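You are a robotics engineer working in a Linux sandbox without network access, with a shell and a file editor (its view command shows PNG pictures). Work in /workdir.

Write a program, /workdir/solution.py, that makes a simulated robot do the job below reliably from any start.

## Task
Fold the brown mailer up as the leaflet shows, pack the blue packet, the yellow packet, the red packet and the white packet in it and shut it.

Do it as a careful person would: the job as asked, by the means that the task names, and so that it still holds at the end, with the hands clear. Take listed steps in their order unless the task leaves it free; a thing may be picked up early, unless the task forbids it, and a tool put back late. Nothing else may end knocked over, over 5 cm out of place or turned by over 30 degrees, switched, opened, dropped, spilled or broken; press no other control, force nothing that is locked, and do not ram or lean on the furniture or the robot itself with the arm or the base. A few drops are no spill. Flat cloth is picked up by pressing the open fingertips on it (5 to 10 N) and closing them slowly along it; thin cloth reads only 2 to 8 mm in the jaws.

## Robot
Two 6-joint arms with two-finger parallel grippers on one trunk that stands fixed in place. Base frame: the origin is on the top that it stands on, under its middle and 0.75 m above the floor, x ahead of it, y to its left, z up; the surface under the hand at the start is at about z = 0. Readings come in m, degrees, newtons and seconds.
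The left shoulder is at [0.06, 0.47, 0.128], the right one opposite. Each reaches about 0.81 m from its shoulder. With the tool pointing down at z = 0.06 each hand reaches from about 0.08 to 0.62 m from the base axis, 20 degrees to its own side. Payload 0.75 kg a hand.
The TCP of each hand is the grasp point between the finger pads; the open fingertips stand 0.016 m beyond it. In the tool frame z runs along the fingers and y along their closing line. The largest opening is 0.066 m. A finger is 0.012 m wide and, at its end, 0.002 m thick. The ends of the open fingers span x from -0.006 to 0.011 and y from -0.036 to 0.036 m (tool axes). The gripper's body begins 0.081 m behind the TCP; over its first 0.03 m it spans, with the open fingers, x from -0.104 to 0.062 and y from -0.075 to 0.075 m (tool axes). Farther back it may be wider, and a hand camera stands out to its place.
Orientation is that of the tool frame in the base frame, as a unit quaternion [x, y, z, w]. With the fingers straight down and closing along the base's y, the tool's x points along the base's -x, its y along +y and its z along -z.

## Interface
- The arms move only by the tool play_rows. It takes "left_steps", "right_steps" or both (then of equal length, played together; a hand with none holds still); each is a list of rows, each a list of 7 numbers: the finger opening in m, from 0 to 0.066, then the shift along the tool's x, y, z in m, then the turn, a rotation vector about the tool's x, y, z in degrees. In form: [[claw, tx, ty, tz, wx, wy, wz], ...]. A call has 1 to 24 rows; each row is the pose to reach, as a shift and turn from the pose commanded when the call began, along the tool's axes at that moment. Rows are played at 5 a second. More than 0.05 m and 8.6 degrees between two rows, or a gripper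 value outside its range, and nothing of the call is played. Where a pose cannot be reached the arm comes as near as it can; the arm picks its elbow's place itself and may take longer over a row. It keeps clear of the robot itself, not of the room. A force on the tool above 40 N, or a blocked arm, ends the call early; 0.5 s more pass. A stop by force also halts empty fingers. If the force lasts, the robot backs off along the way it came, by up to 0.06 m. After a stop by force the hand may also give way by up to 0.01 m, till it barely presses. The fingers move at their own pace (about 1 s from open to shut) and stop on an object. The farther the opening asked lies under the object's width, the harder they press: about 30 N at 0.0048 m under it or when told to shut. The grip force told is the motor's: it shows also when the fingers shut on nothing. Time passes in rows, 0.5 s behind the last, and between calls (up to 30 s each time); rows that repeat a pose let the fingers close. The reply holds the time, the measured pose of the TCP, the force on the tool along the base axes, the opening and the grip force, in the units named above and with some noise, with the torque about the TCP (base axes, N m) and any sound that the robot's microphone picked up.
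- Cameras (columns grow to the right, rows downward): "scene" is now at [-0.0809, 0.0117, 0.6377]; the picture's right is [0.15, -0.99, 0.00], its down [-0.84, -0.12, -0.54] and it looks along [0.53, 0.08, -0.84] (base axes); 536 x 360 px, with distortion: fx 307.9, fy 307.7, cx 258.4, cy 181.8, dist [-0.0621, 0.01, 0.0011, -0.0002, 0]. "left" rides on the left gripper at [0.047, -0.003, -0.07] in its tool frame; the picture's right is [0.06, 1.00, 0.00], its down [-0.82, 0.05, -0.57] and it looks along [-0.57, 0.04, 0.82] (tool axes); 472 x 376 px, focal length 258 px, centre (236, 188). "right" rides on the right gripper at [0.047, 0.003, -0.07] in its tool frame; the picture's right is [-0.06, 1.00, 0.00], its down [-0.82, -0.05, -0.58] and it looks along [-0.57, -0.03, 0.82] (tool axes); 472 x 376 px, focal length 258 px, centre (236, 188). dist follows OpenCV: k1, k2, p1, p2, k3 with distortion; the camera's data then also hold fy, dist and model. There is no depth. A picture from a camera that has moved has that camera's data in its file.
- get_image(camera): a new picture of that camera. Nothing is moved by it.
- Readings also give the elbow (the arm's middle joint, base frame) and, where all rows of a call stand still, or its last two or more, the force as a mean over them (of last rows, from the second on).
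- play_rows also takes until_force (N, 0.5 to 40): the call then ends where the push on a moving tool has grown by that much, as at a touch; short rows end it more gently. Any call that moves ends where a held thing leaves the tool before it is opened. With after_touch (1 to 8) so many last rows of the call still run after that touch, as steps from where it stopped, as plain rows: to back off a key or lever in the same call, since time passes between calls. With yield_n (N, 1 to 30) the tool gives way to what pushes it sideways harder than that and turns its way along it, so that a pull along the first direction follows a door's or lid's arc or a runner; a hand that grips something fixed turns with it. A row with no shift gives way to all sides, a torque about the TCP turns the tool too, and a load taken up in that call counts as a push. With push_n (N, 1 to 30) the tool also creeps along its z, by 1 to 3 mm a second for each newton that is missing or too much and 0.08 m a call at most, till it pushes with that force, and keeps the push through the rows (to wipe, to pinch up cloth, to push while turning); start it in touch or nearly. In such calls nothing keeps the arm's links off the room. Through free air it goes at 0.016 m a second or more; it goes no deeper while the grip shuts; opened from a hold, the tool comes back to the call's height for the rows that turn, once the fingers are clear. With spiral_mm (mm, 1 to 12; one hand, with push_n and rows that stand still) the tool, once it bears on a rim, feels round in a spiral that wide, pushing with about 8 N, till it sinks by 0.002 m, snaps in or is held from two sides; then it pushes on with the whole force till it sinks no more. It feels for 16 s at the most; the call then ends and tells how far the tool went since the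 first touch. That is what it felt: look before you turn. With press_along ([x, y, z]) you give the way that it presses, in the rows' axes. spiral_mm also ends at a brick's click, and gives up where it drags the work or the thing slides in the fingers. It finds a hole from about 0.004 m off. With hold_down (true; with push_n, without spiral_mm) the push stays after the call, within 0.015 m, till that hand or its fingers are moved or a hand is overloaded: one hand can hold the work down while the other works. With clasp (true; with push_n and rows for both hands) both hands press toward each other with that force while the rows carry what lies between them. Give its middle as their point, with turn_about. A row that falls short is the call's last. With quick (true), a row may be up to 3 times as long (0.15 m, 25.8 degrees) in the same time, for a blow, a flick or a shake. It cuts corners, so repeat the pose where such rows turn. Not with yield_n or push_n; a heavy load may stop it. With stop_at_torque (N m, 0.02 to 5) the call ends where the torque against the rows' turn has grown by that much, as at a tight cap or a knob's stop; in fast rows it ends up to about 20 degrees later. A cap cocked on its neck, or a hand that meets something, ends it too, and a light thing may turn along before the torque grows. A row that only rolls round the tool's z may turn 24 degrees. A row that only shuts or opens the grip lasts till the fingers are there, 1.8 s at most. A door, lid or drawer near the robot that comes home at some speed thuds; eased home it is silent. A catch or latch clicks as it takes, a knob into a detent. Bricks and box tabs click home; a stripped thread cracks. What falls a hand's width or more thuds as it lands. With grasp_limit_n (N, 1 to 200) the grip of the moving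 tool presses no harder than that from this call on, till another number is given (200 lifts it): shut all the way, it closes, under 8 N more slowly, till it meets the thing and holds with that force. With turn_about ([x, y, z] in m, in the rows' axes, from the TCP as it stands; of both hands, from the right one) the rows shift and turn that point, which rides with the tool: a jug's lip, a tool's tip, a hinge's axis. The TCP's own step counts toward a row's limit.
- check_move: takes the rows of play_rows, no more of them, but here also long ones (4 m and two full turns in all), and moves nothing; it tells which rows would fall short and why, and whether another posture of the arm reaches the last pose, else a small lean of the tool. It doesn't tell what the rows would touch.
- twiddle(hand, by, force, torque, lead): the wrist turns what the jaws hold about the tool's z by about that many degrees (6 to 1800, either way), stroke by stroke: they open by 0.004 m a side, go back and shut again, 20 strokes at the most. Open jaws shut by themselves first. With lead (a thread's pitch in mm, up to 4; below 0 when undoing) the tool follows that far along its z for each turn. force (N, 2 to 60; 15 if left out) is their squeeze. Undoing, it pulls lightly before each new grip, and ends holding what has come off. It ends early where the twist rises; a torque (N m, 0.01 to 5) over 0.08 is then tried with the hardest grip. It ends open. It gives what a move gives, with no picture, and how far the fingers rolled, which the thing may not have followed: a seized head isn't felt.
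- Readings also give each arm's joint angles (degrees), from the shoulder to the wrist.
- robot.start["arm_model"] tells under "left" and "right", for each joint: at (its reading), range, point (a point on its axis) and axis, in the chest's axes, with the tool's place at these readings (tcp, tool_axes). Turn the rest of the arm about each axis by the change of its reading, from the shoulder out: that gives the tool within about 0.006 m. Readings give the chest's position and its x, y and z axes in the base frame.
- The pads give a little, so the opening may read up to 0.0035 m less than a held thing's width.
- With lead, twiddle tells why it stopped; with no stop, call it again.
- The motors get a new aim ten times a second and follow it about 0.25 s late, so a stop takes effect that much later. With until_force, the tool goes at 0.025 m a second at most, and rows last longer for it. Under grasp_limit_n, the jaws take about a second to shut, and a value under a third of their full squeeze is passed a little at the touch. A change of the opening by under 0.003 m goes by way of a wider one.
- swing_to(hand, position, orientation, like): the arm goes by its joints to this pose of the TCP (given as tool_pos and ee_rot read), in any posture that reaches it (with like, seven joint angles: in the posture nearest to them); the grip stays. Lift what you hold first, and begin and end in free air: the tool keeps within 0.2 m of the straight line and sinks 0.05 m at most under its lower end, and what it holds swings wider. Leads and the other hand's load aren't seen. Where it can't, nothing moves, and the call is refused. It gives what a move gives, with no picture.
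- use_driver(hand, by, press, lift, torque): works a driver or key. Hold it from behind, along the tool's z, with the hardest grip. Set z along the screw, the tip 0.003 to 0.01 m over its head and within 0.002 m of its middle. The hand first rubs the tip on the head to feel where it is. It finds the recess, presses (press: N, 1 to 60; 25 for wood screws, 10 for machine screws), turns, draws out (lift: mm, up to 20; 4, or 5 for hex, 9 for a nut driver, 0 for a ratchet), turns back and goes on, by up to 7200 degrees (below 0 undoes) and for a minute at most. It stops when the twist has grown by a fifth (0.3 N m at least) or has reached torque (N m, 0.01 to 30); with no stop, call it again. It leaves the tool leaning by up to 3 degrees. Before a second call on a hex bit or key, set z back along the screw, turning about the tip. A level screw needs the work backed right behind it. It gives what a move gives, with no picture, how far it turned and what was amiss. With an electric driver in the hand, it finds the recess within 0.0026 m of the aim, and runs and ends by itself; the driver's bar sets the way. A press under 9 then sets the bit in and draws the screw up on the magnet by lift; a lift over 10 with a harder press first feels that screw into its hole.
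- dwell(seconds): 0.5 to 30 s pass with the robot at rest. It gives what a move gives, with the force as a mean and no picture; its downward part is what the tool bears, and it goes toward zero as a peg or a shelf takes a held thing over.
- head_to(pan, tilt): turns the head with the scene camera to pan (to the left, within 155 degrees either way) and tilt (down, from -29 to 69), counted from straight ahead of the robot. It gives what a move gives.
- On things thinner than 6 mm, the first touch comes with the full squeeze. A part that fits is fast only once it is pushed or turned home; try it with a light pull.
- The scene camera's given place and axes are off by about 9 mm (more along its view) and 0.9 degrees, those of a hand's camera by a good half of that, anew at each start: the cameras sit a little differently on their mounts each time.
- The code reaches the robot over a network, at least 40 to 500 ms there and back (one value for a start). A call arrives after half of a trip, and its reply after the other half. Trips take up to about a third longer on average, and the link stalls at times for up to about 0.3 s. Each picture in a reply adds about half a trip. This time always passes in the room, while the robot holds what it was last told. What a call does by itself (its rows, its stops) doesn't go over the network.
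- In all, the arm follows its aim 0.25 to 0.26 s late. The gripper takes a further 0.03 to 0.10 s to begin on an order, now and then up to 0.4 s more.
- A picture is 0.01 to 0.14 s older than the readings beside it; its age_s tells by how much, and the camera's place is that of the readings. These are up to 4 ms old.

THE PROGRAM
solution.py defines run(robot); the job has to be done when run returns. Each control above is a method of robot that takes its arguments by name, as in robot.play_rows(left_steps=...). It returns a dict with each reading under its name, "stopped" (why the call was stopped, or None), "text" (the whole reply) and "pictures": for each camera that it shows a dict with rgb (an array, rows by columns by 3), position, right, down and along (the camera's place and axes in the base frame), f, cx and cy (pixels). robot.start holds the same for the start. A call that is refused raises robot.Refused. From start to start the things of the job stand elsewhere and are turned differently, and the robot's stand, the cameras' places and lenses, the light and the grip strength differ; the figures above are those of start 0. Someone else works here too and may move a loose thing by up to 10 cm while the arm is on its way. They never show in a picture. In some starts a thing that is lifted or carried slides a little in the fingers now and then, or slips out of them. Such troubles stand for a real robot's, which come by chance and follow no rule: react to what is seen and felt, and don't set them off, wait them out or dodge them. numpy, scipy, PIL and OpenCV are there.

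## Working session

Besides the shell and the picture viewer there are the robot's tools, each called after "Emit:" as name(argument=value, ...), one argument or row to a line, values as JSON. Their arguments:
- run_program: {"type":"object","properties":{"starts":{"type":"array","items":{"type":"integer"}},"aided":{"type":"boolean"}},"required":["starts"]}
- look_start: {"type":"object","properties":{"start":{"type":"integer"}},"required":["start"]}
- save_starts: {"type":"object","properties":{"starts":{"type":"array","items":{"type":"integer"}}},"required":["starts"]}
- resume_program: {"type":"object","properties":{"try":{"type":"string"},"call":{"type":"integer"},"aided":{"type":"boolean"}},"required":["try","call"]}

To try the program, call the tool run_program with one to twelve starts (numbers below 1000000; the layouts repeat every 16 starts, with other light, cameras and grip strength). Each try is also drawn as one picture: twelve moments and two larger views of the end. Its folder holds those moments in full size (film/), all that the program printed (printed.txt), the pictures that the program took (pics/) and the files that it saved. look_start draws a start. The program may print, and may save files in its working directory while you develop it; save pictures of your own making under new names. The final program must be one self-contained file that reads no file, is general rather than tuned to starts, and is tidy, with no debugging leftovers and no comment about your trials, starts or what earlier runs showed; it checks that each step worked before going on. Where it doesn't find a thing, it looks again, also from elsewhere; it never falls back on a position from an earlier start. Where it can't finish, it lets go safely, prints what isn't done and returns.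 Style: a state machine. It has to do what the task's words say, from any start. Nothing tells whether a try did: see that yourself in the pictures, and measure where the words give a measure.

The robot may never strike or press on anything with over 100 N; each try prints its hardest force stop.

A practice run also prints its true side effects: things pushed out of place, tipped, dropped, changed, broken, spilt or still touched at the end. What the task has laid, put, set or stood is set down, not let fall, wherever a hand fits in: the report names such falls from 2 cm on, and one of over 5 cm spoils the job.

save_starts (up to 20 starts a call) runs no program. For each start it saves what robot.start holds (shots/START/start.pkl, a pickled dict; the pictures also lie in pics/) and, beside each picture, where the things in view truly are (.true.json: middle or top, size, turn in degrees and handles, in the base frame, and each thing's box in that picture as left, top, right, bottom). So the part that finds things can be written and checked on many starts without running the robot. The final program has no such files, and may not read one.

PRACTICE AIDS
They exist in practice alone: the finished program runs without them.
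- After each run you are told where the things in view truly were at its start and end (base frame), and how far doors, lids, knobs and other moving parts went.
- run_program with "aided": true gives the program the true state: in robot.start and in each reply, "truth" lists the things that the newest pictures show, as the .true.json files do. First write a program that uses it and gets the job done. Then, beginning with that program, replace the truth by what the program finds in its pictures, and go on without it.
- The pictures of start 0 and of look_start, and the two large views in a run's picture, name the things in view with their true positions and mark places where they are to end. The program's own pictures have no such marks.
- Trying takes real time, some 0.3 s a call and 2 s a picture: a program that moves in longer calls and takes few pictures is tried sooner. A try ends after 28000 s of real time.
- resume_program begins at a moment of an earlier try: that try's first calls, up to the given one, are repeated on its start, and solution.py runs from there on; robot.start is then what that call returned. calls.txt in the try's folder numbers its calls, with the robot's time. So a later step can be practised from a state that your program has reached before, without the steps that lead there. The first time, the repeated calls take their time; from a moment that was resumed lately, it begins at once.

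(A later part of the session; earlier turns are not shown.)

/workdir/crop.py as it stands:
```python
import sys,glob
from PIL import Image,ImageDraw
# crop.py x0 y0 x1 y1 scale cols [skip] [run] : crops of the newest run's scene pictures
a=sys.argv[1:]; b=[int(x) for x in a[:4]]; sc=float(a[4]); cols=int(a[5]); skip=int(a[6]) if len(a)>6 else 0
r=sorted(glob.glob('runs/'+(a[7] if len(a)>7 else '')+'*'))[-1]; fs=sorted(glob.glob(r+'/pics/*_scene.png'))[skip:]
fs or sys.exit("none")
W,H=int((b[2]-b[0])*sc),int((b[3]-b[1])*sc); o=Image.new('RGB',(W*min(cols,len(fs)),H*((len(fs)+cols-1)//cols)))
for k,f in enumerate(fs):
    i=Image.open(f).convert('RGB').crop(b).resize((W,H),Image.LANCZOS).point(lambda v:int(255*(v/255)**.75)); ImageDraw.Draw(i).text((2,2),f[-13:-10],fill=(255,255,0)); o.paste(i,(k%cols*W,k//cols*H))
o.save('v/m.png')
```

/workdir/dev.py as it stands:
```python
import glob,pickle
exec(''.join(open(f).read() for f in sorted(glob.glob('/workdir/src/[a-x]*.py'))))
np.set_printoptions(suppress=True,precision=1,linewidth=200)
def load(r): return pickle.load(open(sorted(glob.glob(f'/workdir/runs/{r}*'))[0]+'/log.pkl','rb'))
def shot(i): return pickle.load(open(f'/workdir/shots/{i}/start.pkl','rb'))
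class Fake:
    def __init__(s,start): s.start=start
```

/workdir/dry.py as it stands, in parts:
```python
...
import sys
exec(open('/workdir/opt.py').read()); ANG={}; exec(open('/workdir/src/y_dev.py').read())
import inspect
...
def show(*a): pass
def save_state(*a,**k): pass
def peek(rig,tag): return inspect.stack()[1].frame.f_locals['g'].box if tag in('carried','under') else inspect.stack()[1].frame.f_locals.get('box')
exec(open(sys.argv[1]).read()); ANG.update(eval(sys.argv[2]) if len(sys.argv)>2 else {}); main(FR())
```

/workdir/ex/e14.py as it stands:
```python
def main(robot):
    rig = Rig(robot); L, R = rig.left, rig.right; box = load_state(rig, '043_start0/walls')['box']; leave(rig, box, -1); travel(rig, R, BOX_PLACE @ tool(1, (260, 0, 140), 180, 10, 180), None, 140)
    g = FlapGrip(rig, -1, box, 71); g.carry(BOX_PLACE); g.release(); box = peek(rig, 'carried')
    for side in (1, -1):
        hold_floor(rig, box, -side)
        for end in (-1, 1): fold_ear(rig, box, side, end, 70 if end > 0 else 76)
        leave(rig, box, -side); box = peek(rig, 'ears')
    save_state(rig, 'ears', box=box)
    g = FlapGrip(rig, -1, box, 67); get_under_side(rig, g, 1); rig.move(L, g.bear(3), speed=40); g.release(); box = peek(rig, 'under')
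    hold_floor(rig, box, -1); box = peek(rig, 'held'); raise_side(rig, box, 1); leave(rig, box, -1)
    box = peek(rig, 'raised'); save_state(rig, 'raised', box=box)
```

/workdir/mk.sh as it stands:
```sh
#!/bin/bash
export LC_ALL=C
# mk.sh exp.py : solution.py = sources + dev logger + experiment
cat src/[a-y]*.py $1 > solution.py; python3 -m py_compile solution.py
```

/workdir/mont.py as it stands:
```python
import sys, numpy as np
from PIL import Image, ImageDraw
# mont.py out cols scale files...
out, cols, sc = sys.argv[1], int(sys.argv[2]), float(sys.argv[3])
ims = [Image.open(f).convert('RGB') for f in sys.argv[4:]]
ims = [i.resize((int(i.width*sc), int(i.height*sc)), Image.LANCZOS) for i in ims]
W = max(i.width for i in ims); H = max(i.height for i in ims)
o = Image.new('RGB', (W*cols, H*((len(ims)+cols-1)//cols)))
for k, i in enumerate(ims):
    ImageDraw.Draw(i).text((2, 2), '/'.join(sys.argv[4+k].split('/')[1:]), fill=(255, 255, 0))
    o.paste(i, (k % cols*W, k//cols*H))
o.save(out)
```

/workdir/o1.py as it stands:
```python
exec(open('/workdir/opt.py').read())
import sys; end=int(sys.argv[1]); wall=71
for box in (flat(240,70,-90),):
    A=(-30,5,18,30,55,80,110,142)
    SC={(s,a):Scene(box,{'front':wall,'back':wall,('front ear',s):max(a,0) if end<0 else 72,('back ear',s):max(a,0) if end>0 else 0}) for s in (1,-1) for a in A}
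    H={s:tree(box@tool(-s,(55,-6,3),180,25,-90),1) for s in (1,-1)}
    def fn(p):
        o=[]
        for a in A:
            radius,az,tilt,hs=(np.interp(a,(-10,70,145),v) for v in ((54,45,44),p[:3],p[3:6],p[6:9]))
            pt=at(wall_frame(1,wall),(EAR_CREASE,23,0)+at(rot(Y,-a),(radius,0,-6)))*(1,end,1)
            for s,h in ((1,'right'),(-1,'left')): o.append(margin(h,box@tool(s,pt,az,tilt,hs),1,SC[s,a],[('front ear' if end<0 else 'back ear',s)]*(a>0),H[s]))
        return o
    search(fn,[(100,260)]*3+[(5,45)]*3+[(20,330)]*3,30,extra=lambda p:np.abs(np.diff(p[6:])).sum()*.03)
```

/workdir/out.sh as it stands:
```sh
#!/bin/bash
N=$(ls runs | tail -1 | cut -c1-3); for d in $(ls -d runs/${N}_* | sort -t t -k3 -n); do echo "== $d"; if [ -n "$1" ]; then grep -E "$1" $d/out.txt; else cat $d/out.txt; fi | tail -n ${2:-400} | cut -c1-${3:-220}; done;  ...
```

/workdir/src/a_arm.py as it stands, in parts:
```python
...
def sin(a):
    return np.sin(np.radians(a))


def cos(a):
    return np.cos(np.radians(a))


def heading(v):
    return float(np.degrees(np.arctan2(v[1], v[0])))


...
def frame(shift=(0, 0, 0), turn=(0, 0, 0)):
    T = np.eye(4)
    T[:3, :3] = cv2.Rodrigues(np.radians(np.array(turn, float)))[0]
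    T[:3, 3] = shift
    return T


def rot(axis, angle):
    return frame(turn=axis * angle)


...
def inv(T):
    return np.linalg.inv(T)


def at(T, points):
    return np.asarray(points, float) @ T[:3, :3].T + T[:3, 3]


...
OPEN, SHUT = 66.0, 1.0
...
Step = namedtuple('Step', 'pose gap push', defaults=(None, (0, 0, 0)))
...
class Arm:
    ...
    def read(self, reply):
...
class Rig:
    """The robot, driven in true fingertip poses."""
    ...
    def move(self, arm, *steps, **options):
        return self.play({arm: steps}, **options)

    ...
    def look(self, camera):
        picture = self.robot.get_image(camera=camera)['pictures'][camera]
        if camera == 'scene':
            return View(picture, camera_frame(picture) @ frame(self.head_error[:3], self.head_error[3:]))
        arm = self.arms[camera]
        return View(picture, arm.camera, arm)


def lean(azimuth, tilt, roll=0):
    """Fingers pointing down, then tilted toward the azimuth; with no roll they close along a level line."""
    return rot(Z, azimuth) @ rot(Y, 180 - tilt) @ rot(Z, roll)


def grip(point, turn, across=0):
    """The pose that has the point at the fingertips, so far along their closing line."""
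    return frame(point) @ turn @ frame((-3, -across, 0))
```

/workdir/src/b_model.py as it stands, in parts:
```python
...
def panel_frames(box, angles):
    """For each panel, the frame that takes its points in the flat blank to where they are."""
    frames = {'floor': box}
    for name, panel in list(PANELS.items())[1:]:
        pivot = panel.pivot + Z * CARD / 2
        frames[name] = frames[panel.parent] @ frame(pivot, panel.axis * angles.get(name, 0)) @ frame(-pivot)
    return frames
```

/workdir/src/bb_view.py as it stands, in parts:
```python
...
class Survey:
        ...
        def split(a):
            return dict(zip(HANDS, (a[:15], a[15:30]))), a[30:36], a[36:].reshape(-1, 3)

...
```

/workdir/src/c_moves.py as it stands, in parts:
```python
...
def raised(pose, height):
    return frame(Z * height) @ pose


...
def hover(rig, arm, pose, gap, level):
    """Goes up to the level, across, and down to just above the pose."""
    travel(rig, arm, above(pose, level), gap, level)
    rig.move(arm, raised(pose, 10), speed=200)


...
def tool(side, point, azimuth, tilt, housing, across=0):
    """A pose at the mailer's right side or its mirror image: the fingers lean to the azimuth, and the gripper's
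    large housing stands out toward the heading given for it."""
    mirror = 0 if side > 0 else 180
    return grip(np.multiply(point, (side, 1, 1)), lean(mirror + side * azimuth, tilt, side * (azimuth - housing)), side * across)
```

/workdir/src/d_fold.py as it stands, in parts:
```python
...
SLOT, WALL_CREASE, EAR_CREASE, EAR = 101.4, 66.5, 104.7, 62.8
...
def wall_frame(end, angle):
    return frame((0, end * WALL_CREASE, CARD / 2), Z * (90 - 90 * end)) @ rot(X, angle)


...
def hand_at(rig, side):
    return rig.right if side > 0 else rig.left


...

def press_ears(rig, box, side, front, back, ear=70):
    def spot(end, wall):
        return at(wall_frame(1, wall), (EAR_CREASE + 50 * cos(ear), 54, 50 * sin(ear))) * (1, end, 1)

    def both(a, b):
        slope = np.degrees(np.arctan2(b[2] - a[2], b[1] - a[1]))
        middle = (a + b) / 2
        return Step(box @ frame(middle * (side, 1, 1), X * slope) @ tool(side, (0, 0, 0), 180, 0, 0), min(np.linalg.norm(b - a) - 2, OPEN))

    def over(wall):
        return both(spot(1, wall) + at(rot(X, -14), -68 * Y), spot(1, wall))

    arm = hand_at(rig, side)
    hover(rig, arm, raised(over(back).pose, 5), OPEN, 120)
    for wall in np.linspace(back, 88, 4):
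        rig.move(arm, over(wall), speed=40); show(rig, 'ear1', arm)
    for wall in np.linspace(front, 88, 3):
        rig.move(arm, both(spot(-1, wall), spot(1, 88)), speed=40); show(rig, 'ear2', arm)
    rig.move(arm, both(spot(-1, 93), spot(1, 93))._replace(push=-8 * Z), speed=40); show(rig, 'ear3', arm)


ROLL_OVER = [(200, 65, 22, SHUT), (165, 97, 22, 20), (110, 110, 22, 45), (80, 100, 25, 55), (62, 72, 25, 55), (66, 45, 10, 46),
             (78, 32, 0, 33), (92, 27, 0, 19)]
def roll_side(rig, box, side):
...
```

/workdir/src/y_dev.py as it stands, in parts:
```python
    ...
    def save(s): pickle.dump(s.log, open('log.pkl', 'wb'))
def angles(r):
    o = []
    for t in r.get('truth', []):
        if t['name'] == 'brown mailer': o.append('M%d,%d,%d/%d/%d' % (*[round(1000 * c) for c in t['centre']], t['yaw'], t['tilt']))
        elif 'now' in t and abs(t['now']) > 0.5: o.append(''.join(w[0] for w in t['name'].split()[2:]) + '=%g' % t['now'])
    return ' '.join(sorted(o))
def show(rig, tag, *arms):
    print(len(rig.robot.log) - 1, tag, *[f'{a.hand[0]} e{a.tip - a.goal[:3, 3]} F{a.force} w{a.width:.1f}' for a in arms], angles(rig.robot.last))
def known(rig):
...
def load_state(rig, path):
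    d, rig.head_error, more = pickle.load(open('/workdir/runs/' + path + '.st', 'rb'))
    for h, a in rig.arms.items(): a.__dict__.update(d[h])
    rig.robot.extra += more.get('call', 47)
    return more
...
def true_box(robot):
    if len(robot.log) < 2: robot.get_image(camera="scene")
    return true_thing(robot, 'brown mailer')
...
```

Emit:
resume_program(
  try="043_start0",
  call=77,
  aided=true,
)

```text
start 0: the program ran to its end; ended at 277 s after 68 calls; force stops 0; side effects: none; picture: runs/046_start0/film.png
truly, at the start (base frame, m): brown mailer middle [0.141, 0.218, 0.002], turned -96.0 degrees; blue packet middle [0.536, 0.188, 0.008], turned -158.0 degrees; brown mailer inside top [0.145, 0.217, 0.003], turned -96.0 degrees; yellow packet middle [0.277, -0.032, 0.008], turned -87.0 degrees; red packet middle [0.482, 0.345, 0.008], turned 49.0 degrees; white packet middle [0.112, -0.126, 0.008], turned -33.0 degrees; leaflet middle [0.494, -0.56, 0.133], turned -90.0 degrees; large grey hook middle [0.301, -0.376, 0.005], turned -10.0 degrees; brown mailer left back ear middle [0.251, 0.342, 0.002], turned to 0.0 degrees (shut 90.0, open 0.0); brown mailer left lid wing middle [0.348, 0.319, 0.002], turned to 0.0 degrees (shut 90.0, open 0.0); brown mailer left wall top middle [0.158, 0.392, 0.002], turned to 0.0 degrees (shut 90.0, open 0.0); brown mailer left outer wall middle [0.155, 0.357, 0.002], turned to 0.0 degrees (shut 90.0, open 0.0); brown mailer left inner wall middle [0.162, 0.426, 0.002], turned to 0.0 degrees (shut 90.0, open 0.0); white neck cover middle [0.275, -0.26, 0.007], turned -78.0 degrees; brown mailer back wall middle [0.239, 0.208, 0.002], turned to -0.0 degrees (shut 90.0, open 0.0); brown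 mailer lid middle [0.335, 0.199, 0.002], turned to -0.0 degrees (shut 90.0, open 0.0)
truly, at the end (base frame, m): brown mailer middle [0.253, 0.077, 0.002], turned -87.0 degrees; brown mailer inside top [0.257, 0.077, 0.003], turned -87.0 degrees; yellow packet middle [0.385, -0.276, 0.008], turned -88.0 degrees; red packet middle [0.482, 0.345, 0.008], turned 49.0 degrees; white packet middle [0.196, -0.307, 0.016], turned 180.0 degrees; brown mailer right inner wall middle [0.261, -0.101, 0.075], turned to 1.4 degrees (shut 90.0, open 0.0); brown mailer right wall top middle [0.26, -0.078, 0.049], turned to 1.4 degrees (shut 90.0, open 0.0); brown mailer right outer wall middle [0.259, -0.053, 0.024], turned to 45.4 degrees (shut 90.0, open 0.0); brown mailer right back ear middle [0.313, -0.035, 0.041], turned to 70.3 degrees (shut 90.0, open 0.0); brown mailer right front ear middle [0.207, -0.038, 0.04], turned to 74.0 degrees (shut 90.0, open 0.0); brown mailer right lid wing middle [0.381, -0.037, 0.118], turned to 0.8 degrees (shut 90.0, open 0.0); brown mailer left inner wall middle [0.243, 0.286, 0.003], turned to 0.1 degrees (shut 90.0, open 0.0); brown mailer left front ear middle [0.196, 0.189, 0.04], turned to 71.1 degrees (shut 90.0, open 0.0); brown mailer left wall top middle [0.245, 0.252, 0.003], turned to 0.2 degrees (shut 90.0, open 0.0); brown mailer left back ear middle [0.302, 0.197, 0.041], turned to 65.7 degrees (shut 90.0, open 0.0); brown mailer left lid wing middle [0.37, 0.203, 0.118], turned to 0.6 degrees (shut 90.0, open 0.0)
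truly, parts that move: brown mailer left back ear turns from 90 (shut) to 0 (open) degrees: 0 at the start, -1.3 to 132.4 on the way, 65.7 at the end; brown mailer left lid wing turns from 90 (shut) to 0 (open) degrees: 0 at the start, 0 to 0.6 on the way, 0.6 at the end; brown mailer left wall top turns from 90 (shut) to 0 (open) degrees: 0 at the start, 0 to 0.2 on the way, 0.2 at the end; brown mailer left outer wall turns from 90 (shut) to 0 (open) degrees: 0 at the start, 0 to 1.2 on the way, 0.8 at the end; brown mailer left inner wall turns from 90 (shut) to 0 (open) degrees: 0 at the start, 0 to 0.1 on the way, 0.1 at the end; brown mailer back wall turns from 90 (shut) to 0 (open) degrees: -0 at the start, -0 to 71.6 on the way, 64.3 at the end; brown mailer lid turns from 90 (shut) to 0 (open) degrees: -0 at the start, -0.2 to 0.6 on the way, -0.2 at the end; brown mailer right front ear turns from 90 (shut) to 0 (open) degrees: 2 at the start, 2 to 147.2 on the way, 74 at the end
```

```bash
cd /workdir && ./out.sh; python3 crop.py 150 50 460 310 1.1 3 2
```

```text
== runs/046_start0
7 flap l e[-1.6 -1.2 -1.4] F[-2.1  0.9  1.6] w1.9 M250,132,2/-81/0 bw=71.6 llw=0.6 rfe=2 tf=-0.8
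10 carried M244,74,2/-90/0 llw=0.6 rfe=2 tf=-1
19 ear r e[ 3.2 -0.6  0.2] F[ -3.1 -10.6   0.3] w0.0 M244,74,2/-90/0 bw=71 fw=70.9 lbe=-1.2 lfe=-9.5 rfe=147.2
22 ear r e[-0.5 -0.7 -1.3] F[ -5.3 -11.9   0.7] w0.0 M247,75,2/-88/0 bw=68.3 fw=67.6 lbe=-1.2 lfe=-9.5 rbe=140.3 rfe=73.9 rlw=0.8
26 ears M247,75,2/-88/0 lbe=-1.2 lfe=-9.5 llw=0.6 rbe=70.4 rfe=73.9 rlw=0.8
35 ear l e[ 0.6  1.  -1.2] F[-3.   7.8  1.6] w0.0 M247,75,2/-88/0 bw=66.6 fw=70.4 lbe=-1.2 lfe=142.2 rbe=70.3 rfe=73.9
38 ear l e[-0.8  1.2 -1.3] F[-4.7  8.5 -0.1] w0.0 M247,75,2/-88/0 bw=67.4 fw=67.9 lbe=132.4 lfe=71.2 llw=0.6 rbe=70.3 rfe=73.9
42 ears M247,74,2/-88/0 lbe=65.8 lfe=71.2 llw=0.6 rbe=70.3 rfe=73.8 rlw=0.8
STATE ears call 123
45 flap l e[-1.2 -0.5  0.8] F[ 1.1 -0.1  2.2] w1.9 M246,74,2/-88/0 llw=0.6 rbe=70.3 rfe=73.8 rlw=0.8
48 lifted r e[ 1.9 -0.2 -1.7] F[1.6 0.4 4.8] w65.9 M251,74,17/-88/4 llw=0.6 rbe=70.3 rfe=73.8 tf=-1.1
52 under M253,77,5/-87/1 llw=0.6 rbe=70.3 rfe=73.8 riw=3.2 rlw=0.8 row=4.5 rwt=3.5
59 held M253,77,2/-87/0 bw=68.2 fw=67.9 lbe=65.7 low=0.8 rbe=70.3 rfe=73.8 riw=3.4 row=7.9 rwt=3.9
60 raised r e[ 3.1 -2.7 -1. ] F[ -5.3 -15.3  -3.3] w65.9 M253,77,2/-87/0 bw=64.6 fw=67.9 lbe=65.7 low=0.8 rbe=106.6 rfe=108.8 riw=9.9 rlw=0.8 row=97.3 rwt=11.7
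64 raised M253,77,2/-87/0 lbe=65.7 lfe=71.1 llw=0.6 rbe=70.3 rfe=74 riw=1.4 rlw=0.8 row=45.4 rwt=1.4
STATE raised call 145
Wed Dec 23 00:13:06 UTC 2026
```

```bash
cd /workdir
cat > ex/e16.py <<'E'
def main(robot):
    rig = Rig(robot); L, R = rig.left, rig.right; load_state(rig, '046_start0/raised'); box = peek(rig, 'begin')
    press_ears(rig, box, -1, 68, 64.5, 68); rig.look('left'); box = peek(rig, 'pressed'); save_state(rig, 'pressed', box=box)
    roll_side(rig, box, 1)
E
sed -i "s/else inspect.stack()\[1\].frame.f_locals.get('box')/else inspect.stack()[1].frame.f_locals.get('box',flat(253,77,-87))/" dry.py
python3 dry.py ex/e16.py "dict(back=90,front=90)"; ./mk.sh ex/e16.py
```

```text
[('travel', 615), ('hover', 620), ('press_ears', 821), ('main', 3)] {'l body:flap': -2, 'l finger:wingL': -8, 'l finger:lid': -2, 'l finger:flap': 0}
[('hover', 621), ('press_ears', 821), ('main', 3)] {'l body:lid': 6, 'l body:wingL': 2, 'l finger:wingL': -11}
[('press_ears', 823), ('main', 3)] {'l body:lid': 6, 'l body:wingL': -2, 'l finger:wingL': -11}
[('press_ears', 823), ('main', 3)] {'l body:lid': 4, 'l body:wingL': -4, 'l finger:wingL': -8}
[('press_ears', 823), ('main', 3)] {'l body:lid': 4, 'l body:wingL': -4, 'l finger:wingL': -4}
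[('press_ears', 823), ('main', 3)] {'l body:lid': 4, 'l body:wingL': -4, 'l finger:wingL': -6}
[('press_ears', 825), ('main', 3)] {'l body:lid': 4, 'l body:wingL': -4, 'l finger:wingL': 3}
[('press_ears', 825), ('main', 3)] {'l body:lid': 4, 'l body:wingL': -4}
[('press_ears', 825), ('main', 3)] {'l body:lid': 4, 'l body:wingL': -4}
[('press_ears', 826), ('main', 3)] {'l body:lid': 6, 'l body:wingL': 0}
```

```bash
cd /workdir && python3 - <<'E'
s=open('src/d_fold.py').read()
a=s.index('def press_ears'); b=s.index('ROLL_OVER')
s=s[:a]+'''def press_ears(rig, box, side, front, back, ear=70):
    def spot(end, wall, along):
        height = np.interp(along, (38.3, EAR), (59.5, 47.5))
        return at(wall_frame(1, wall), (EAR_CREASE + along * cos(ear), height, along * sin(ear))) * (1, end, 1)

    def both(a, b):
        slope = np.degrees(np.arctan2(b[2] - a[2], b[1] - a[1]))
        return Step(box @ frame((a + b) / 2 * (side, 1, 1), X * slope) @ tool(side, (0, 0, 0), 180, 0, 0), min(np.linalg.norm(b - a) - 2, OPEN))

    def over(wall):
        return both(spot(-1, wall, 52), spot(-1, wall, 52) + at(rot(X, 16), 68 * Y))

    arm = hand_at(rig, side)
    hover(rig, arm, raised(over(front).pose, 5), OPEN, 120)
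    for wall in np.linspace(front, 88, 4):
        rig.move(arm, over(wall), speed=40); show(rig, 'ear1', arm)
    for wall, along in zip(np.linspace(back, 88, 4), np.linspace(50, 42, 4)):
        rig.move(arm, both(spot(-1, 88, 52), spot(1, wall, along)), speed=40); show(rig, 'ear2', arm)
    rig.move(arm, both(spot(-1, 93, 52), spot(1, 93, 40))._replace(push=-8 * Z), speed=40); show(rig, 'ear3', arm)


'''+s[b:]
open('src/d_fold.py','w').write(s)
E
python3 dry.py ex/e16.py "dict(back=90,front=90)" | tail -3; ./mk.sh ex/e16.py
```

```text
[('press_ears', 825), ('main', 3)] {'l body:lid': 3, 'l body:wingL': -3}
[('press_ears', 825), ('main', 3)] {'l body:lid': 3, 'l body:wingL': -2}
[('press_ears', 826), ('main', 3)] {'l body:lid': 2, 'l body:wingL': -3}
```

Emit:
resume_program(
  try="046_start0",
  call=145,
  aided=true,
)

```text
start 0: the program ran to its end; ended at 311 s after 33 calls; force stops 0; side effects: sample box left back ear is still touched; sample box right side is still touched; sample box right roll is still touched; sample box right inner is still touched; sample box left front ear is still touched; picture: runs/047_start0/film.png
truly, at the start (base frame, m): brown mailer middle [0.141, 0.218, 0.002], turned -96.0 degrees; blue packet middle [0.536, 0.188, 0.008], turned -158.0 degrees; brown mailer inside top [0.145, 0.217, 0.003], turned -96.0 degrees; yellow packet middle [0.277, -0.032, 0.008], turned -87.0 degrees; red packet middle [0.482, 0.345, 0.008], turned 49.0 degrees; white packet middle [0.112, -0.126, 0.008], turned -33.0 degrees; leaflet middle [0.494, -0.56, 0.133], turned -90.0 degrees; large grey hook middle [0.301, -0.376, 0.005], turned -10.0 degrees; brown mailer left back ear middle [0.251, 0.342, 0.002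], turned to 0.0 degrees (shut 90.0, open 0.0); brown mailer left lid wing middle [0.348, 0.319, 0.002], turned to 0.0 degrees (shut 90.0, open 0.0); brown mailer left wall top middle [0.158, 0.392, 0.002], turned to 0.0 degrees (shut 90.0, open 0.0); brown mailer left outer wall middle [0.155, 0.357, 0.002], turned to 0.0 degrees (shut 90.0, open 0.0); brown mailer left inner wall middle [0.162, 0.426, 0.002], turned to 0.0 degrees (shut 90.0, open 0.0); white neck cover middle [0.275, -0.26, 0.007], turned -78.0 degrees; brown mailer back wall middle [0.239, 0.208, 0.002], turned to -0.0 degrees (shut 90.0, open 0.0); brown mailer lid middle [0.335, 0.199, 0.002], turned to -0.0 degrees (shut 90.0, open 0.0)
truly, at the end (base frame, m): brown mailer middle [0.253, 0.077, 0.002], turned -87.0 degrees; brown mailer inside top [0.257, 0.077, 0.003], turned -87.0 degrees; yellow packet middle [0.385, -0.276, 0.008], turned -88.0 degrees; red packet middle [0.482, 0.345, 0.008], turned 49.0 degrees; white packet middle [0.196, -0.307, 0.016], turned 180.0 degrees; brown mailer right inner wall middle [0.256, 0.008, 0.066], turned to 85.8 degrees (shut 90.0, open 0.0); brown mailer right wall top middle [0.258, -0.024, 0.068], turned to 7.2 degrees (shut 90.0, open 0.0); brown mailer right outer wall middle [0.258, -0.028, 0.033], turned to 96.1 degrees (shut 90.0, open 0.0); brown mailer left back ear middle [0.295, 0.197, 0.037], turned to 65.1 degrees (shut 90.0, open 0.0); brown mailer left front ear middle [0.197, 0.191, 0.039], turned to 67.4 degrees (shut 90.0, open 0.0); brown mailer right front ear middle [0.208, -0.021, 0.039], turned to 107.9 degrees (shut 90.0, open 0.0); brown mailer left outer wall middle [0.246, 0.217, 0.002], turned to 0.8 degrees (shut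 90.0, open 0.0); brown mailer left wall top middle [0.244, 0.252, 0.003], turned to 0.2 degrees (shut 90.0, open 0.0); brown mailer left inner wall middle [0.242, 0.286, 0.003], turned to 0.1 degrees (shut 90.0, open 0.0); brown mailer left lid wing middle [0.345, 0.202, 0.127], turned to 0.6 degrees (shut 90.0, open 0.0); brown mailer right lid wing middle [0.357, -0.038, 0.127], turned to 0.8 degrees (shut 90.0, open 0.0)
truly, parts that move: brown mailer left back ear turns from 90 (shut) to 0 (open) degrees: 0 at the start, -1.3 to 132.4 on the way, 65.1 at the end; brown mailer left lid wing turns from 90 (shut) to 0 (open) degrees: 0 at the start, 0 to 0.6 on the way, 0.6 at the end; brown mailer left wall top turns from 90 (shut) to 0 (open) degrees: 0 at the start, 0 to 0.2 on the way, 0.2 at the end; brown mailer left outer wall turns from 90 (shut) to 0 (open) degrees: 0 at the start, 0 to 1.2 on the way, 0.8 at the end; brown mailer left inner wall turns from 90 (shut) to 0 (open) degrees: 0 at the start, 0 to 0.1 on the way, 0.1 at the end; brown mailer back wall turns from 90 (shut) to 0 (open) degrees: -0 at the start, -0 to 71.6 on the way, 64.3 at the end; brown mailer lid turns from 90 (shut) to 0 (open) degrees: -0 at the start, -0.2 to 0.6 on the way, -0.2 at the end; brown mailer right front ear turns from 90 (shut) to 0 (open) degrees: 2 at the start, 2 to 147.2 on the way, 107.9 at the end
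```

```bash
cd /workdir && ./out.sh; python3 crop.py 190 70 450 280 1.3 3 2
```

```text
== runs/047_start0
1 begin M253,77,2/-87/0 lbe=65.7 lfe=71.1 llw=0.6 rbe=70.3 rfe=74 riw=1.4 rlw=0.8 row=45.4 rwt=1.4
5 ear1 l e[-0.9  0.3 -0.1] F[ 0.  -1.2  5.1] w65.9 M253,77,2/-87/0 lbe=65.7 lfe=71.1 low=0.8 rbe=70.3 rfe=74 riw=1.4 rlw=0.8 row=45.4 rwt=1.4
6 ear1 l e[-0.7  0.8 -1.4] F[-4.4  7.4 -1.1] w65.9 M253,77,2/-87/0 lbe=65.7 lfe=71.9 llw=0.6 low=0.8 rbe=70.3 rfe=74 riw=1.4 row=45.4 rwt=1.4
7 ear1 l e[-0.2  0.4 -0.5] F[-4.2  7.7 -0.4] w65.9 M253,77,2/-87/0 lbe=65.7 lfe=74.1 llw=0.6 low=0.8 rbe=70.3 rfe=73.9 riw=1.4 row=45.4 rwt=1.4
8 ear1 l e[-0.2  0.1  0.4] F[-3.7  5.4  0.9] w65.9 M253,77,2/-87/0 lbe=65.7 lfe=75.6 llw=0.6 low=0.8 rbe=70.3 rfe=73.9 riw=1.4 row=45.4 rwt=1.4
9 ear2 l e[ 0.3  0.8 -1. ] F[-3.7  7.  -1.8] w65.9 M253,77,2/-87/0 lbe=65.7 lfe=75.2 llw=0.6 low=0.8 rbe=70.3 rfe=73.9 riw=1.4 row=45.4 rwt=1.4
10 ear2 l e[ 1.7  2.  -0.2] F[-2.3  8.  -0.8] w60.7 M253,77,2/-87/0 lbe=65.7 lfe=73.9 llw=0.6 low=0.7 rbe=70.3 rfe=73.9 riw=1.4 row=45.3 rwt=1.4
11 ear2 l e[0.1 0.6 0.1] F[-3.8  7.9 -0.6] w53.6 M253,77,2/-87/0 lbe=67.7 lfe=71.4 llw=0.6 low=0.7 rbe=70.3 riw=1.4 rlw=0.8 row=45.3 rwt=1.4
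12 ear2 l e[-0.9  0.2  0.7] F[-5.7  7.9  3.2] w47.4 M253,77,2/-87/0 lbe=68.3 lfe=71.2 llw=0.6 low=0.7 rbe=70.4 riw=1.4 rlw=0.8 row=44.3 rwt=1.3
13 ear3 l e[-2.   2.   0.4] F[ 2.4 -4.7  8.4] w39.6 M253,77,2/-87/0 lbe=66.2 lfe=69.6 llw=0.6 low=0.7 rbe=70.9 riw=1.3 rlw=0.8 row=40.9 rwt=1.3
15 pressed M253,77,2/-87/0 lbe=66.2 lfe=69.6 llw=0.6 low=0.7 rbe=70.9 riw=1.3 rlw=0.8 row=40.9 rwt=1.3
STATE pressed call 164
20 side r e[ 2.1 -1.8 -1.3] F[ -5.  -10.7  -2. ] w45.1 M253,77,3/-87/1 lbe=65.9 lfe=69.4 low=0.7 rbe=89.7 rfe=89.9 riw=3.8 rlw=0.8 row=90 rwt=4.4
22 side r e[ 3.  -2.7 -1.1] F[ -4.7 -11.9   1.7] w54.8 M253,77,3/-87/1 lbe=66 lfe=69.4 low=0.9 rbe=112.4 rfe=105 riw=13.3 rlw=0.8 row=95.2 rwt=26.4
24 side r e[ 4.2 -1.4  3.7] F[ -3.9 -12.6   4. ] w54.8 M253,77,2/-87/0 lbe=64.9 lfe=68 llw=0.6 low=0.8 rbe=127.6 rfe=114.3 riw=38.3 row=97.3 rwt=37.7
26 side r e[ 4.3  2.9 20.7] F[ -7.4 -20.3  18.8] w46.6 M253,77,2/-87/0 lbe=65 lfe=67.7 llw=0.6 low=0.8 rbe=131 rfe=111.9 riw=70.9 row=97.4 rwt=18.9
27 side r e[ 4.   8.3 32.6] F[ -8.8 -20.7  26.5] w42.9 M253,77,2/-87/0 lbe=65.1 lfe=67.5 llw=0.6 low=0.8 rbe=124.5 rfe=108.9 riw=82.3 row=96.5 rwt=10.1
29 side r e[ 3.6 13.5 37.5] F[ 2.9  8.3 28.3] w41.4 M253,77,2/-87/0 lbe=65.1 lfe=67.4 llw=0.6 low=0.8 rbe=122.2 rfe=108 riw=85.6 row=96.1 rwt=7.4
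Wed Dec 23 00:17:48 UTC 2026
```

View /workdir/v/m.png

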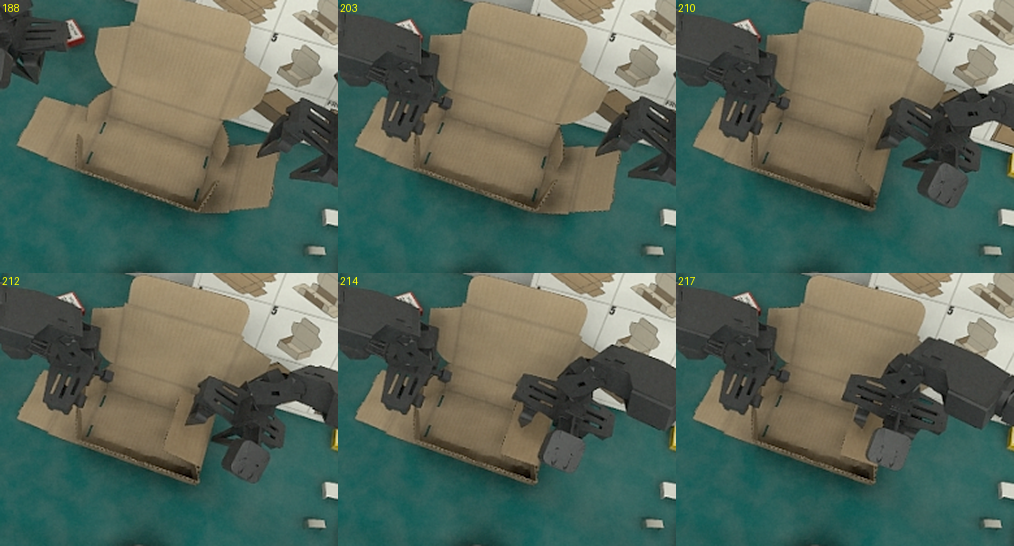

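```bash
cd /workdir && python3 - <<'E'
s=open('src/y_dev.py').read()
a=s.index('def angles'); b=s.index('def show')
s=s[:a]+'''SHOWN = {}
def true_angles(r):
    o = {}; T = r.get('truth', []); M = [t for t in T if t['name'] == 'brown mailer']
    for t in T:
        if M and t['name'].endswith(' ear'):
            ax = np.array(t['axis']); end = 1 if 'back' in t['name'] else -1; ax *= -end * (1 if 'right' in t['name'] else -1)
            o['bw' if end > 0 else 'fw'] = round(heading((end * ax @ rot(Z, M[0]['yaw'])[:3, 1], ax[2])))
    for t in T:
        if 'now' in t and 'mailer' in t['name']: o[''.join(w[0] for w in t['name'].split()[2:])] = t['now']
    return o
def angles(r):
    o = ['M%d,%d,%d/%d/%d' % (*[round(1000 * c) for c in t['centre']], t['yaw'], t['tilt']) for t in r.get('truth', []) if t['name'] == 'brown mailer']
    if o == SHOWN.get('M'): o = []
    elif o: SHOWN['M'] = list(o)
    for k, v in sorted(true_angles(r).items()):
        if abs(v - SHOWN.get(k, 0)) > 1.6: SHOWN[k] = v; o.append('%s=%.0f' % (k, v))
    return ' '.join(o)
'''+s[b:]
s=s.replace("f'{a.hand[0]} e{a.tip - a.goal[:3, 3]} F{a.force} w{a.width:.1f}'","'%s e%.0f,%.0f,%.0f F%.0f,%.0f,%.0f w%.1f' % (a.hand[0], *a.tip - a.goal[:3, 3], *a.force, a.width)")
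open('src/y_dev.py','w').write(s)
exec(open('dev.py').read()); exec(s)
for k,(n,kw,r) in enumerate(load('047')):
    if k in (1,5,6,7,8,9,10,11,12,13,20,22,24,26,29): A=true_angles(r); print(k,A['fw'],A['bw'],end=' | ')
E
python3 mont.py v/m.png 1 1.3 $(ls runs/047_start0/pics/*left.png | tail -1)
```

```text
1 68 64 | 5 68 64 | 6 68 64 | 7 68 64 | 8 68 64 | 9 69 64 | 10 69 64 | 11 69 68 | 12 69 73 | 13 70 76 | 20 70 76 | 22 70 75 | 24 71 76 | 26 71 76 | 29 71 76 | 
```

View /workdir/v/m.png

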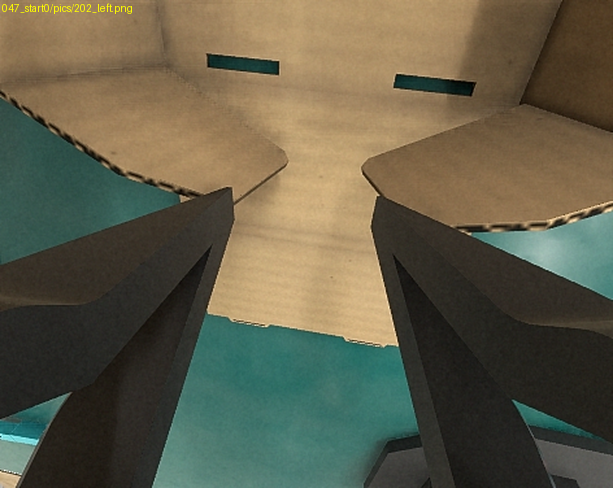

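```bash
cd /workdir && cat > ex/e17.py <<'E'
def main(robot):
    rig = Rig(robot); L, R = rig.left, rig.right; load_state(rig, '046_start0/raised'); box = peek(rig, 'begin')
    def ear():
        A = true_angles(robot.last); return panel_frames(true_box(robot), {'front': A['fw'], ('front ear', -1): A['lfe']})['front ear', -1]
    def pose(s, h): return grip(at(ear(), (-EAR_CREASE - s, -WALL_CREASE - h, 1.5)), box @ frame(-box[:3, :3].T @ box[:3, 3]) @ rot(X, 20) @ lean(0, 0, -180))
    hover(rig, L, pose(40, 70), SHUT, 120)
    for s in (8, 18, 27, 34, 41, 48, 55):
        rig.move(L, pose(s, 68)); rig.move(L, pose(s, 48 if s < 30 else 44), speed=40); p = at(inv(ear()), L.tip)
        print('s %.1f h %.1f n %.1f' % (-p[0] - EAR_CREASE, -p[1] - WALL_CREASE, p[2]), end=' '); show(rig, '', L); rig.move(L, pose(s, 68))
E
./mk.sh ex/e17.py
```

```text
(no output)
```

Emit:
resume_program(
  try="046_start0",
  call=145,
  aided=true,
)

```text
start 0: the program ran to its end; ended at 282 s after 6 calls; force stops 0; side effects: none; picture: runs/048_start0/film.png
truly, at the start (base frame, m): brown mailer middle [0.141, 0.218, 0.002], turned -96.0 degrees; blue packet middle [0.536, 0.188, 0.008], turned -158.0 degrees; brown mailer inside top [0.145, 0.217, 0.003], turned -96.0 degrees; yellow packet middle [0.277, -0.032, 0.008], turned -87.0 degrees; red packet middle [0.482, 0.345, 0.008], turned 49.0 degrees; white packet middle [0.112, -0.126, 0.008], turned -33.0 degrees; leaflet middle [0.494, -0.56, 0.133], turned -90.0 degrees; large grey hook middle [0.301, -0.376, 0.005], turned -10.0 degrees; brown mailer left back ear middle [0.251, 0.342, 0.002], turned to 0.0 degrees (shut 90.0, open 0.0); brown mailer left lid wing middle [0.348, 0.319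, 0.002], turned to 0.0 degrees (shut 90.0, open 0.0); brown mailer left wall top middle [0.158, 0.392, 0.002], turned to 0.0 degrees (shut 90.0, open 0.0); brown mailer left outer wall middle [0.155, 0.357, 0.002], turned to 0.0 degrees (shut 90.0, open 0.0); brown mailer left inner wall middle [0.162, 0.426, 0.002], turned to 0.0 degrees (shut 90.0, open 0.0); white neck cover middle [0.275, -0.26, 0.007], turned -78.0 degrees; brown mailer back wall middle [0.239, 0.208, 0.002], turned to -0.0 degrees (shut 90.0, open 0.0); brown mailer lid middle [0.335, 0.199, 0.002], turned to -0.0 degrees (shut 90.0, open 0.0)
truly, at the end (base frame, m): brown mailer middle [0.253, 0.077, 0.002], turned -87.0 degrees; brown mailer inside top [0.257, 0.077, 0.003], turned -87.0 degrees; yellow packet middle [0.385, -0.276, 0.008], turned -88.0 degrees; red packet middle [0.482, 0.345, 0.008], turned 49.0 degrees; white packet middle [0.196, -0.307, 0.016], turned 180.0 degrees; brown mailer right inner wall middle [0.261, -0.101, 0.075], turned to 1.4 degrees (shut 90.0, open 0.0); brown mailer right wall top middle [0.26, -0.078, 0.049], turned to 1.4 degrees (shut 90.0, open 0.0); brown mailer left front ear middle [0.196, 0.189, 0.04], turned to 71.1 degrees (shut 90.0, open 0.0); brown mailer right outer wall middle [0.259, -0.053, 0.024], turned to 45.4 degrees (shut 90.0, open 0.0); brown mailer right back ear middle [0.313, -0.035, 0.041], turned to 70.3 degrees (shut 90.0, open 0.0); brown mailer right front ear middle [0.207, -0.038, 0.04], turned to 74.0 degrees (shut 90.0, open 0.0); brown mailer right lid wing middle [0.381, -0.037, 0.118], turned to 0.8 degrees (shut 90.0, open 0.0); brown mailer left outer wall middle [0.246, 0.217, 0.002], turned to 0.8 degrees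 (shut 90.0, open 0.0); brown mailer left back ear middle [0.302, 0.197, 0.041], turned to 65.7 degrees (shut 90.0, open 0.0); brown mailer left wall top middle [0.245, 0.252, 0.003], turned to 0.2 degrees (shut 90.0, open 0.0); brown mailer left inner wall middle [0.243, 0.286, 0.003], turned to 0.1 degrees (shut 90.0, open 0.0)
truly, parts that move: brown mailer left back ear turns from 90 (shut) to 0 (open) degrees: 0 at the start, 0 to 65.7 on the way, 65.7 at the end; brown mailer left lid wing turns from 90 (shut) to 0 (open) degrees: 0 at the start, 0 to 0.6 on the way, 0.6 at the end; brown mailer left wall top turns from 90 (shut) to 0 (open) degrees: 0 at the start, 0 to 0.2 on the way, 0.2 at the end; brown mailer left outer wall turns from 90 (shut) to 0 (open) degrees: 0 at the start, 0 to 0.8 on the way, 0.8 at the end; brown mailer left inner wall turns from 90 (shut) to 0 (open) degrees: 0 at the start, 0 to 0.1 on the way, 0.1 at the end; brown mailer back wall turns from 90 (shut) to 0 (open) degrees: -0 at the start, -0 to -0 on the way, -0 at the end; brown mailer lid turns from 90 (shut) to 0 (open) degrees: -0 at the start, -0 to -0 on the way, -0 at the end; brown mailer right inner wall turns from 90 (shut) to 0 (open) degrees: 1.4 at the start, 1.4 to 1.4 on the way, 1.4 at the end
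```

```bash
cd /workdir && ./out.sh
```

```text
== runs/048_start0
1 begin M253,77,2/-87/0 bw=64 fw=68 lbe=66 lfe=71 rbe=70 rfe=74 row=45
TEXT 2 ['left hand out of reach, approached as far as the arm can: row 15 (row 15: joint 6 at its end (1 is at the shoulder); short by 0.006 m and 7.0 degrees)']
EXC Trouble('a pose was out of reach') [('main', 945), ('hover', 620), ('travel', 615), ('move', 261), ('play', 282)]
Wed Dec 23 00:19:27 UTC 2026
```

```bash
cd /workdir && sed -i 's/lean(0, 0, -180)/lean(0, 0)/' ex/e17.py && ./mk.sh ex/e17.py
```

```text
(no output)
```

Emit:
resume_program(
  try="046_start0",
  call=145,
  aided=true,
)

```text
start 0: the program ran to its end; ended at 285 s after 9 calls; force stops 1, the hardest at 45 N; side effects: sample box left front ear is still touched; picture: runs/049_start0/film.png
truly, at the start (base frame, m): brown mailer middle [0.141, 0.218, 0.002], turned -96.0 degrees; blue packet middle [0.536, 0.188, 0.008], turned -158.0 degrees; brown mailer inside top [0.145, 0.217, 0.003], turned -96.0 degrees; yellow packet middle [0.277, -0.032, 0.008], turned -87.0 degrees; red packet middle [0.482, 0.345, 0.008], turned 49.0 degrees; white packet middle [0.112, -0.126, 0.008], turned -33.0 degrees; leaflet middle [0.494, -0.56, 0.133], turned -90.0 degrees; large grey hook middle [0.301, -0.376, 0.005], turned -10.0 degrees; brown mailer left back ear middle [0.251, 0.342, 0.002], turned to 0.0 degrees (shut 90.0, open 0.0); brown mailer left lid wing middle [0.348, 0.319, 0.002], turned to 0.0 degrees (shut 90.0, open 0.0); brown mailer left wall top middle [0.158, 0.392, 0.002], turned to 0.0 degrees (shut 90.0, open 0.0); brown mailer left outer wall middle [0.155, 0.357, 0.002], turned to 0.0 degrees (shut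 90.0, open 0.0); brown mailer left inner wall middle [0.162, 0.426, 0.002], turned to 0.0 degrees (shut 90.0, open 0.0); white neck cover middle [0.275, -0.26, 0.007], turned -78.0 degrees; brown mailer back wall middle [0.239, 0.208, 0.002], turned to -0.0 degrees (shut 90.0, open 0.0); brown mailer lid middle [0.335, 0.199, 0.002], turned to -0.0 degrees (shut 90.0, open 0.0)
truly, at the end (base frame, m): brown mailer middle [0.253, 0.077, 0.002], turned -87.0 degrees; brown mailer inside top [0.257, 0.077, 0.003], turned -87.0 degrees; yellow packet middle [0.385, -0.276, 0.008], turned -88.0 degrees; red packet middle [0.482, 0.345, 0.008], turned 49.0 degrees; white packet middle [0.196, -0.307, 0.016], turned 180.0 degrees; brown mailer left front ear middle [0.196, 0.189, 0.04], turned to 71.4 degrees (shut 90.0, open 0.0); brown mailer right inner wall middle [0.262, -0.101, 0.074], turned to 1.4 degrees (shut 90.0, open 0.0); brown mailer right wall top middle [0.26, -0.078, 0.049], turned to 1.4 degrees (shut 90.0, open 0.0); brown mailer front wall middle [0.175, 0.073, 0.03], turned to 67.6 degrees (shut 90.0, open 0.0); brown mailer left outer wall middle [0.247, 0.217, 0.002], turned to 0.8 degrees (shut 90.0, open 0.0); brown mailer right outer wall middle [0.259, -0.053, 0.024], turned to 45.3 degrees (shut 90.0, open 0.0); brown mailer right back ear middle [0.313, -0.035, 0.041], turned to 70.3 degrees (shut 90.0, open 0.0); brown mailer left wall top middle [0.245, 0.252, 0.002], turned to 0.2 degrees (shut 90.0, open 0.0); brown mailer right front ear middle [0.207, -0.038, 0.04], turned to 73.9 degrees (shut 90.0, open 0.0); brown mailer right lid wing middle [0.381, -0.038, 0.118], turned to 0.8 degrees (shut 90.0, open 0.0); brown mailer left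 back ear middle [0.303, 0.197, 0.041], turned to 65.7 degrees (shut 90.0, open 0.0)
truly, parts that move: brown mailer left back ear turns from 90 (shut) to 0 (open) degrees: 0 at the start, 0 to 65.7 on the way, 65.7 at the end; brown mailer left lid wing turns from 90 (shut) to 0 (open) degrees: 0 at the start, 0 to 0.6 on the way, 0.6 at the end; brown mailer left wall top turns from 90 (shut) to 0 (open) degrees: 0 at the start, 0 to 0.2 on the way, 0.2 at the end; brown mailer left outer wall turns from 90 (shut) to 0 (open) degrees: 0 at the start, 0 to 0.8 on the way, 0.8 at the end; brown mailer left inner wall turns from 90 (shut) to 0 (open) degrees: 0 at the start, 0 to 0.1 on the way, 0.1 at the end; brown mailer back wall turns from 90 (shut) to 0 (open) degrees: -0 at the start, -0 to -0 on the way, -0 at the end; brown mailer lid turns from 90 (shut) to 0 (open) degrees: -0 at the start, -0 to -0 on the way, -0 at the end; brown mailer right inner wall turns from 90 (shut) to 0 (open) degrees: 1.4 at the start, 1.4 to 1.4 on the way, 1.4 at the end
```

```bash
cd /workdir && ./out.sh
```

```text
== runs/049_start0
1 begin M253,77,2/-87/0 bw=64 fw=68 lbe=66 lfe=71 rbe=70 rfe=74 row=45
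STOP 5 stopped in row 3 (left hand): the force on the tool passed its limit at 45 N (the readings are from after the stop); the commanded pose is now the measured one
EXC Trouble('stopped in row 3 (left hand): the force on the tool passed its limit at 45 N (the readings are from after the stop); the commanded pose is now the measured one') [('main', 947), ('move', 261), ('play', 282)]
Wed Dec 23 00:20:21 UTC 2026
```

```bash
cd /workdir && python3 - <<'E'
s=open('ex/e17.py').read()
s=s.replace("rig.move(L, pose(s, 48 if s < 30 else 44), speed=40); p = at(inv(ear()), L.tip)","""
        for h in np.arange(63, 38, -2.5):
            rig.move(L, pose(s, h), speed=40); p = at(inv(ear()), L.tip)
            if -p[1] - WALL_CREASE - h > 2.2: break""").replace("rig.move(L, pose(s, 68)); \n","rig.move(L, pose(s, 68))\n").replace("(8, 18, 27, 34, 41, 48, 55)","(12, 24, 31, 37, 43, 50, 56)")
open('ex/e17.py','w').write(s)
E
./mk.sh ex/e17.py
```

```text
(no output)
```

Emit:
resume_program(
  try="046_start0",
  call=145,
  aided=true,
)

```text
start 0: the program ran to its end; ended at 323 s after 59 calls; force stops 0; side effects: none; picture: runs/050_start0/film.png
truly, at the start (base frame, m): brown mailer middle [0.141, 0.218, 0.002], turned -96.0 degrees; blue packet middle [0.536, 0.188, 0.008], turned -158.0 degrees; brown mailer inside top [0.145, 0.217, 0.003], turned -96.0 degrees; yellow packet middle [0.277, -0.032, 0.008], turned -87.0 degrees; red packet middle [0.482, 0.345, 0.008], turned 49.0 degrees; white packet middle [0.112, -0.126, 0.008], turned -33.0 degrees; leaflet middle [0.494, -0.56, 0.133], turned -90.0 degrees; large grey hook middle [0.301, -0.376, 0.005], turned -10.0 degrees; brown mailer left back ear middle [0.251, 0.342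, 0.002], turned to 0.0 degrees (shut 90.0, open 0.0); brown mailer left lid wing middle [0.348, 0.319, 0.002], turned to 0.0 degrees (shut 90.0, open 0.0); brown mailer left wall top middle [0.158, 0.392, 0.002], turned to 0.0 degrees (shut 90.0, open 0.0); brown mailer left outer wall middle [0.155, 0.357, 0.002], turned to 0.0 degrees (shut 90.0, open 0.0); brown mailer left inner wall middle [0.162, 0.426, 0.002], turned to 0.0 degrees (shut 90.0, open 0.0); white neck cover middle [0.275, -0.26, 0.007], turned -78.0 degrees; brown mailer back wall middle [0.239, 0.208, 0.002], turned to -0.0 degrees (shut 90.0, open 0.0); brown mailer lid middle [0.335, 0.199, 0.002], turned to -0.0 degrees (shut 90.0, open 0.0)
truly, at the end (base frame, m): brown mailer middle [0.253, 0.077, 0.002], turned -87.0 degrees; brown mailer inside top [0.257, 0.077, 0.003], turned -87.0 degrees; yellow packet middle [0.385, -0.276, 0.008], turned -88.0 degrees; red packet middle [0.482, 0.345, 0.008], turned 49.0 degrees; white packet middle [0.196, -0.307, 0.016], turned 180.0 degrees; brown mailer left front ear middle [0.199, 0.195, 0.037], turned to 58.7 degrees (shut 90.0, open 0.0); brown mailer right inner wall middle [0.262, -0.109, 0.065], turned to 1.3 degrees (shut 90.0, open 0.0); brown mailer left outer wall middle [0.246, 0.217, 0.002], turned to 0.8 degrees (shut 90.0, open 0.0); brown mailer right wall top middle [0.261, -0.083, 0.043], turned to 1.3 degrees (shut 90.0, open 0.0); brown mailer left wall top middle [0.245, 0.252, 0.002], turned to 0.2 degrees (shut 90.0, open 0.0); brown mailer left back ear middle [0.302, 0.197, 0.041], turned to 65.7 degrees (shut 90.0, open 0.0); brown mailer left inner wall middle [0.243, 0.286, 0.003], turned to 0.1 degrees (shut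 90.0, open 0.0); brown mailer right outer wall middle [0.259, -0.056, 0.021], turned to 38.3 degrees (shut 90.0, open 0.0); brown mailer right back ear middle [0.313, -0.035, 0.041], turned to 70.3 degrees (shut 90.0, open 0.0); brown mailer right front ear middle [0.214, -0.038, 0.037], turned to 74.0 degrees (shut 90.0, open 0.0); brown mailer right lid wing middle [0.381, -0.038, 0.118], turned to 0.8 degrees (shut 90.0, open 0.0)
truly, parts that move: brown mailer left back ear turns from 90 (shut) to 0 (open) degrees: 0 at the start, 0 to 65.7 on the way, 65.7 at the end; brown mailer left lid wing turns from 90 (shut) to 0 (open) degrees: 0 at the start, 0 to 0.6 on the way, 0.6 at the end; brown mailer left wall top turns from 90 (shut) to 0 (open) degrees: 0 at the start, 0 to 0.2 on the way, 0.2 at the end; brown mailer left outer wall turns from 90 (shut) to 0 (open) degrees: 0 at the start, 0 to 0.8 on the way, 0.8 at the end; brown mailer left inner wall turns from 90 (shut) to 0 (open) degrees: 0 at the start, 0 to 0.1 on the way, 0.1 at the end; brown mailer back wall turns from 90 (shut) to 0 (open) degrees: -0 at the start, -0 to -0 on the way, -0 at the end; brown mailer lid turns from 90 (shut) to 0 (open) degrees: -0 at the start, -0 to -0 on the way, -0 at the end; brown mailer right inner wall turns from 90 (shut) to 0 (open) degrees: 1.4 at the start, 1.3 to 1.4 on the way, 1.3 at the end
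```

```bash
cd /workdir && ./out.sh
```

```text
== runs/050_start0
1 begin M253,77,2/-87/0 bw=64 fw=68 lbe=66 lfe=71 rbe=70 rfe=74 row=45
s 9.8 h 58.3 n 3.7 8  l e-2,0,2 F-5,1,18 w0.0 
s 22.7 h 57.7 n 4.5 14  l e1,-1,2 F-1,-1,12 w0.0 fw=70
s 28.9 h 57.8 n 4.1 21  l e2,-0,3 F0,-1,11 w0.0 fw=78 lfe=67 row=43
s 35.7 h 57.5 n 4.2 28  l e4,1,2 F2,5,10 w0.0 fw=83 lfe=63 rfe=78 row=40
s 41.4 h 56.0 n 3.7 35  l e2,0,2 F0,-1,8 w0.0 fw=80 lfe=59 rfe=75
s 48.1 h 52.6 n 3.6 44  l e3,0,2 F0,-1,10 w0.0 fw=82
s 53.9 h 49.5 n 3.5 54  l e3,0,1 F0,-1,8 w0.0 fw=84 lfe=56 rfe=79 row=38
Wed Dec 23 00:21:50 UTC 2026
```

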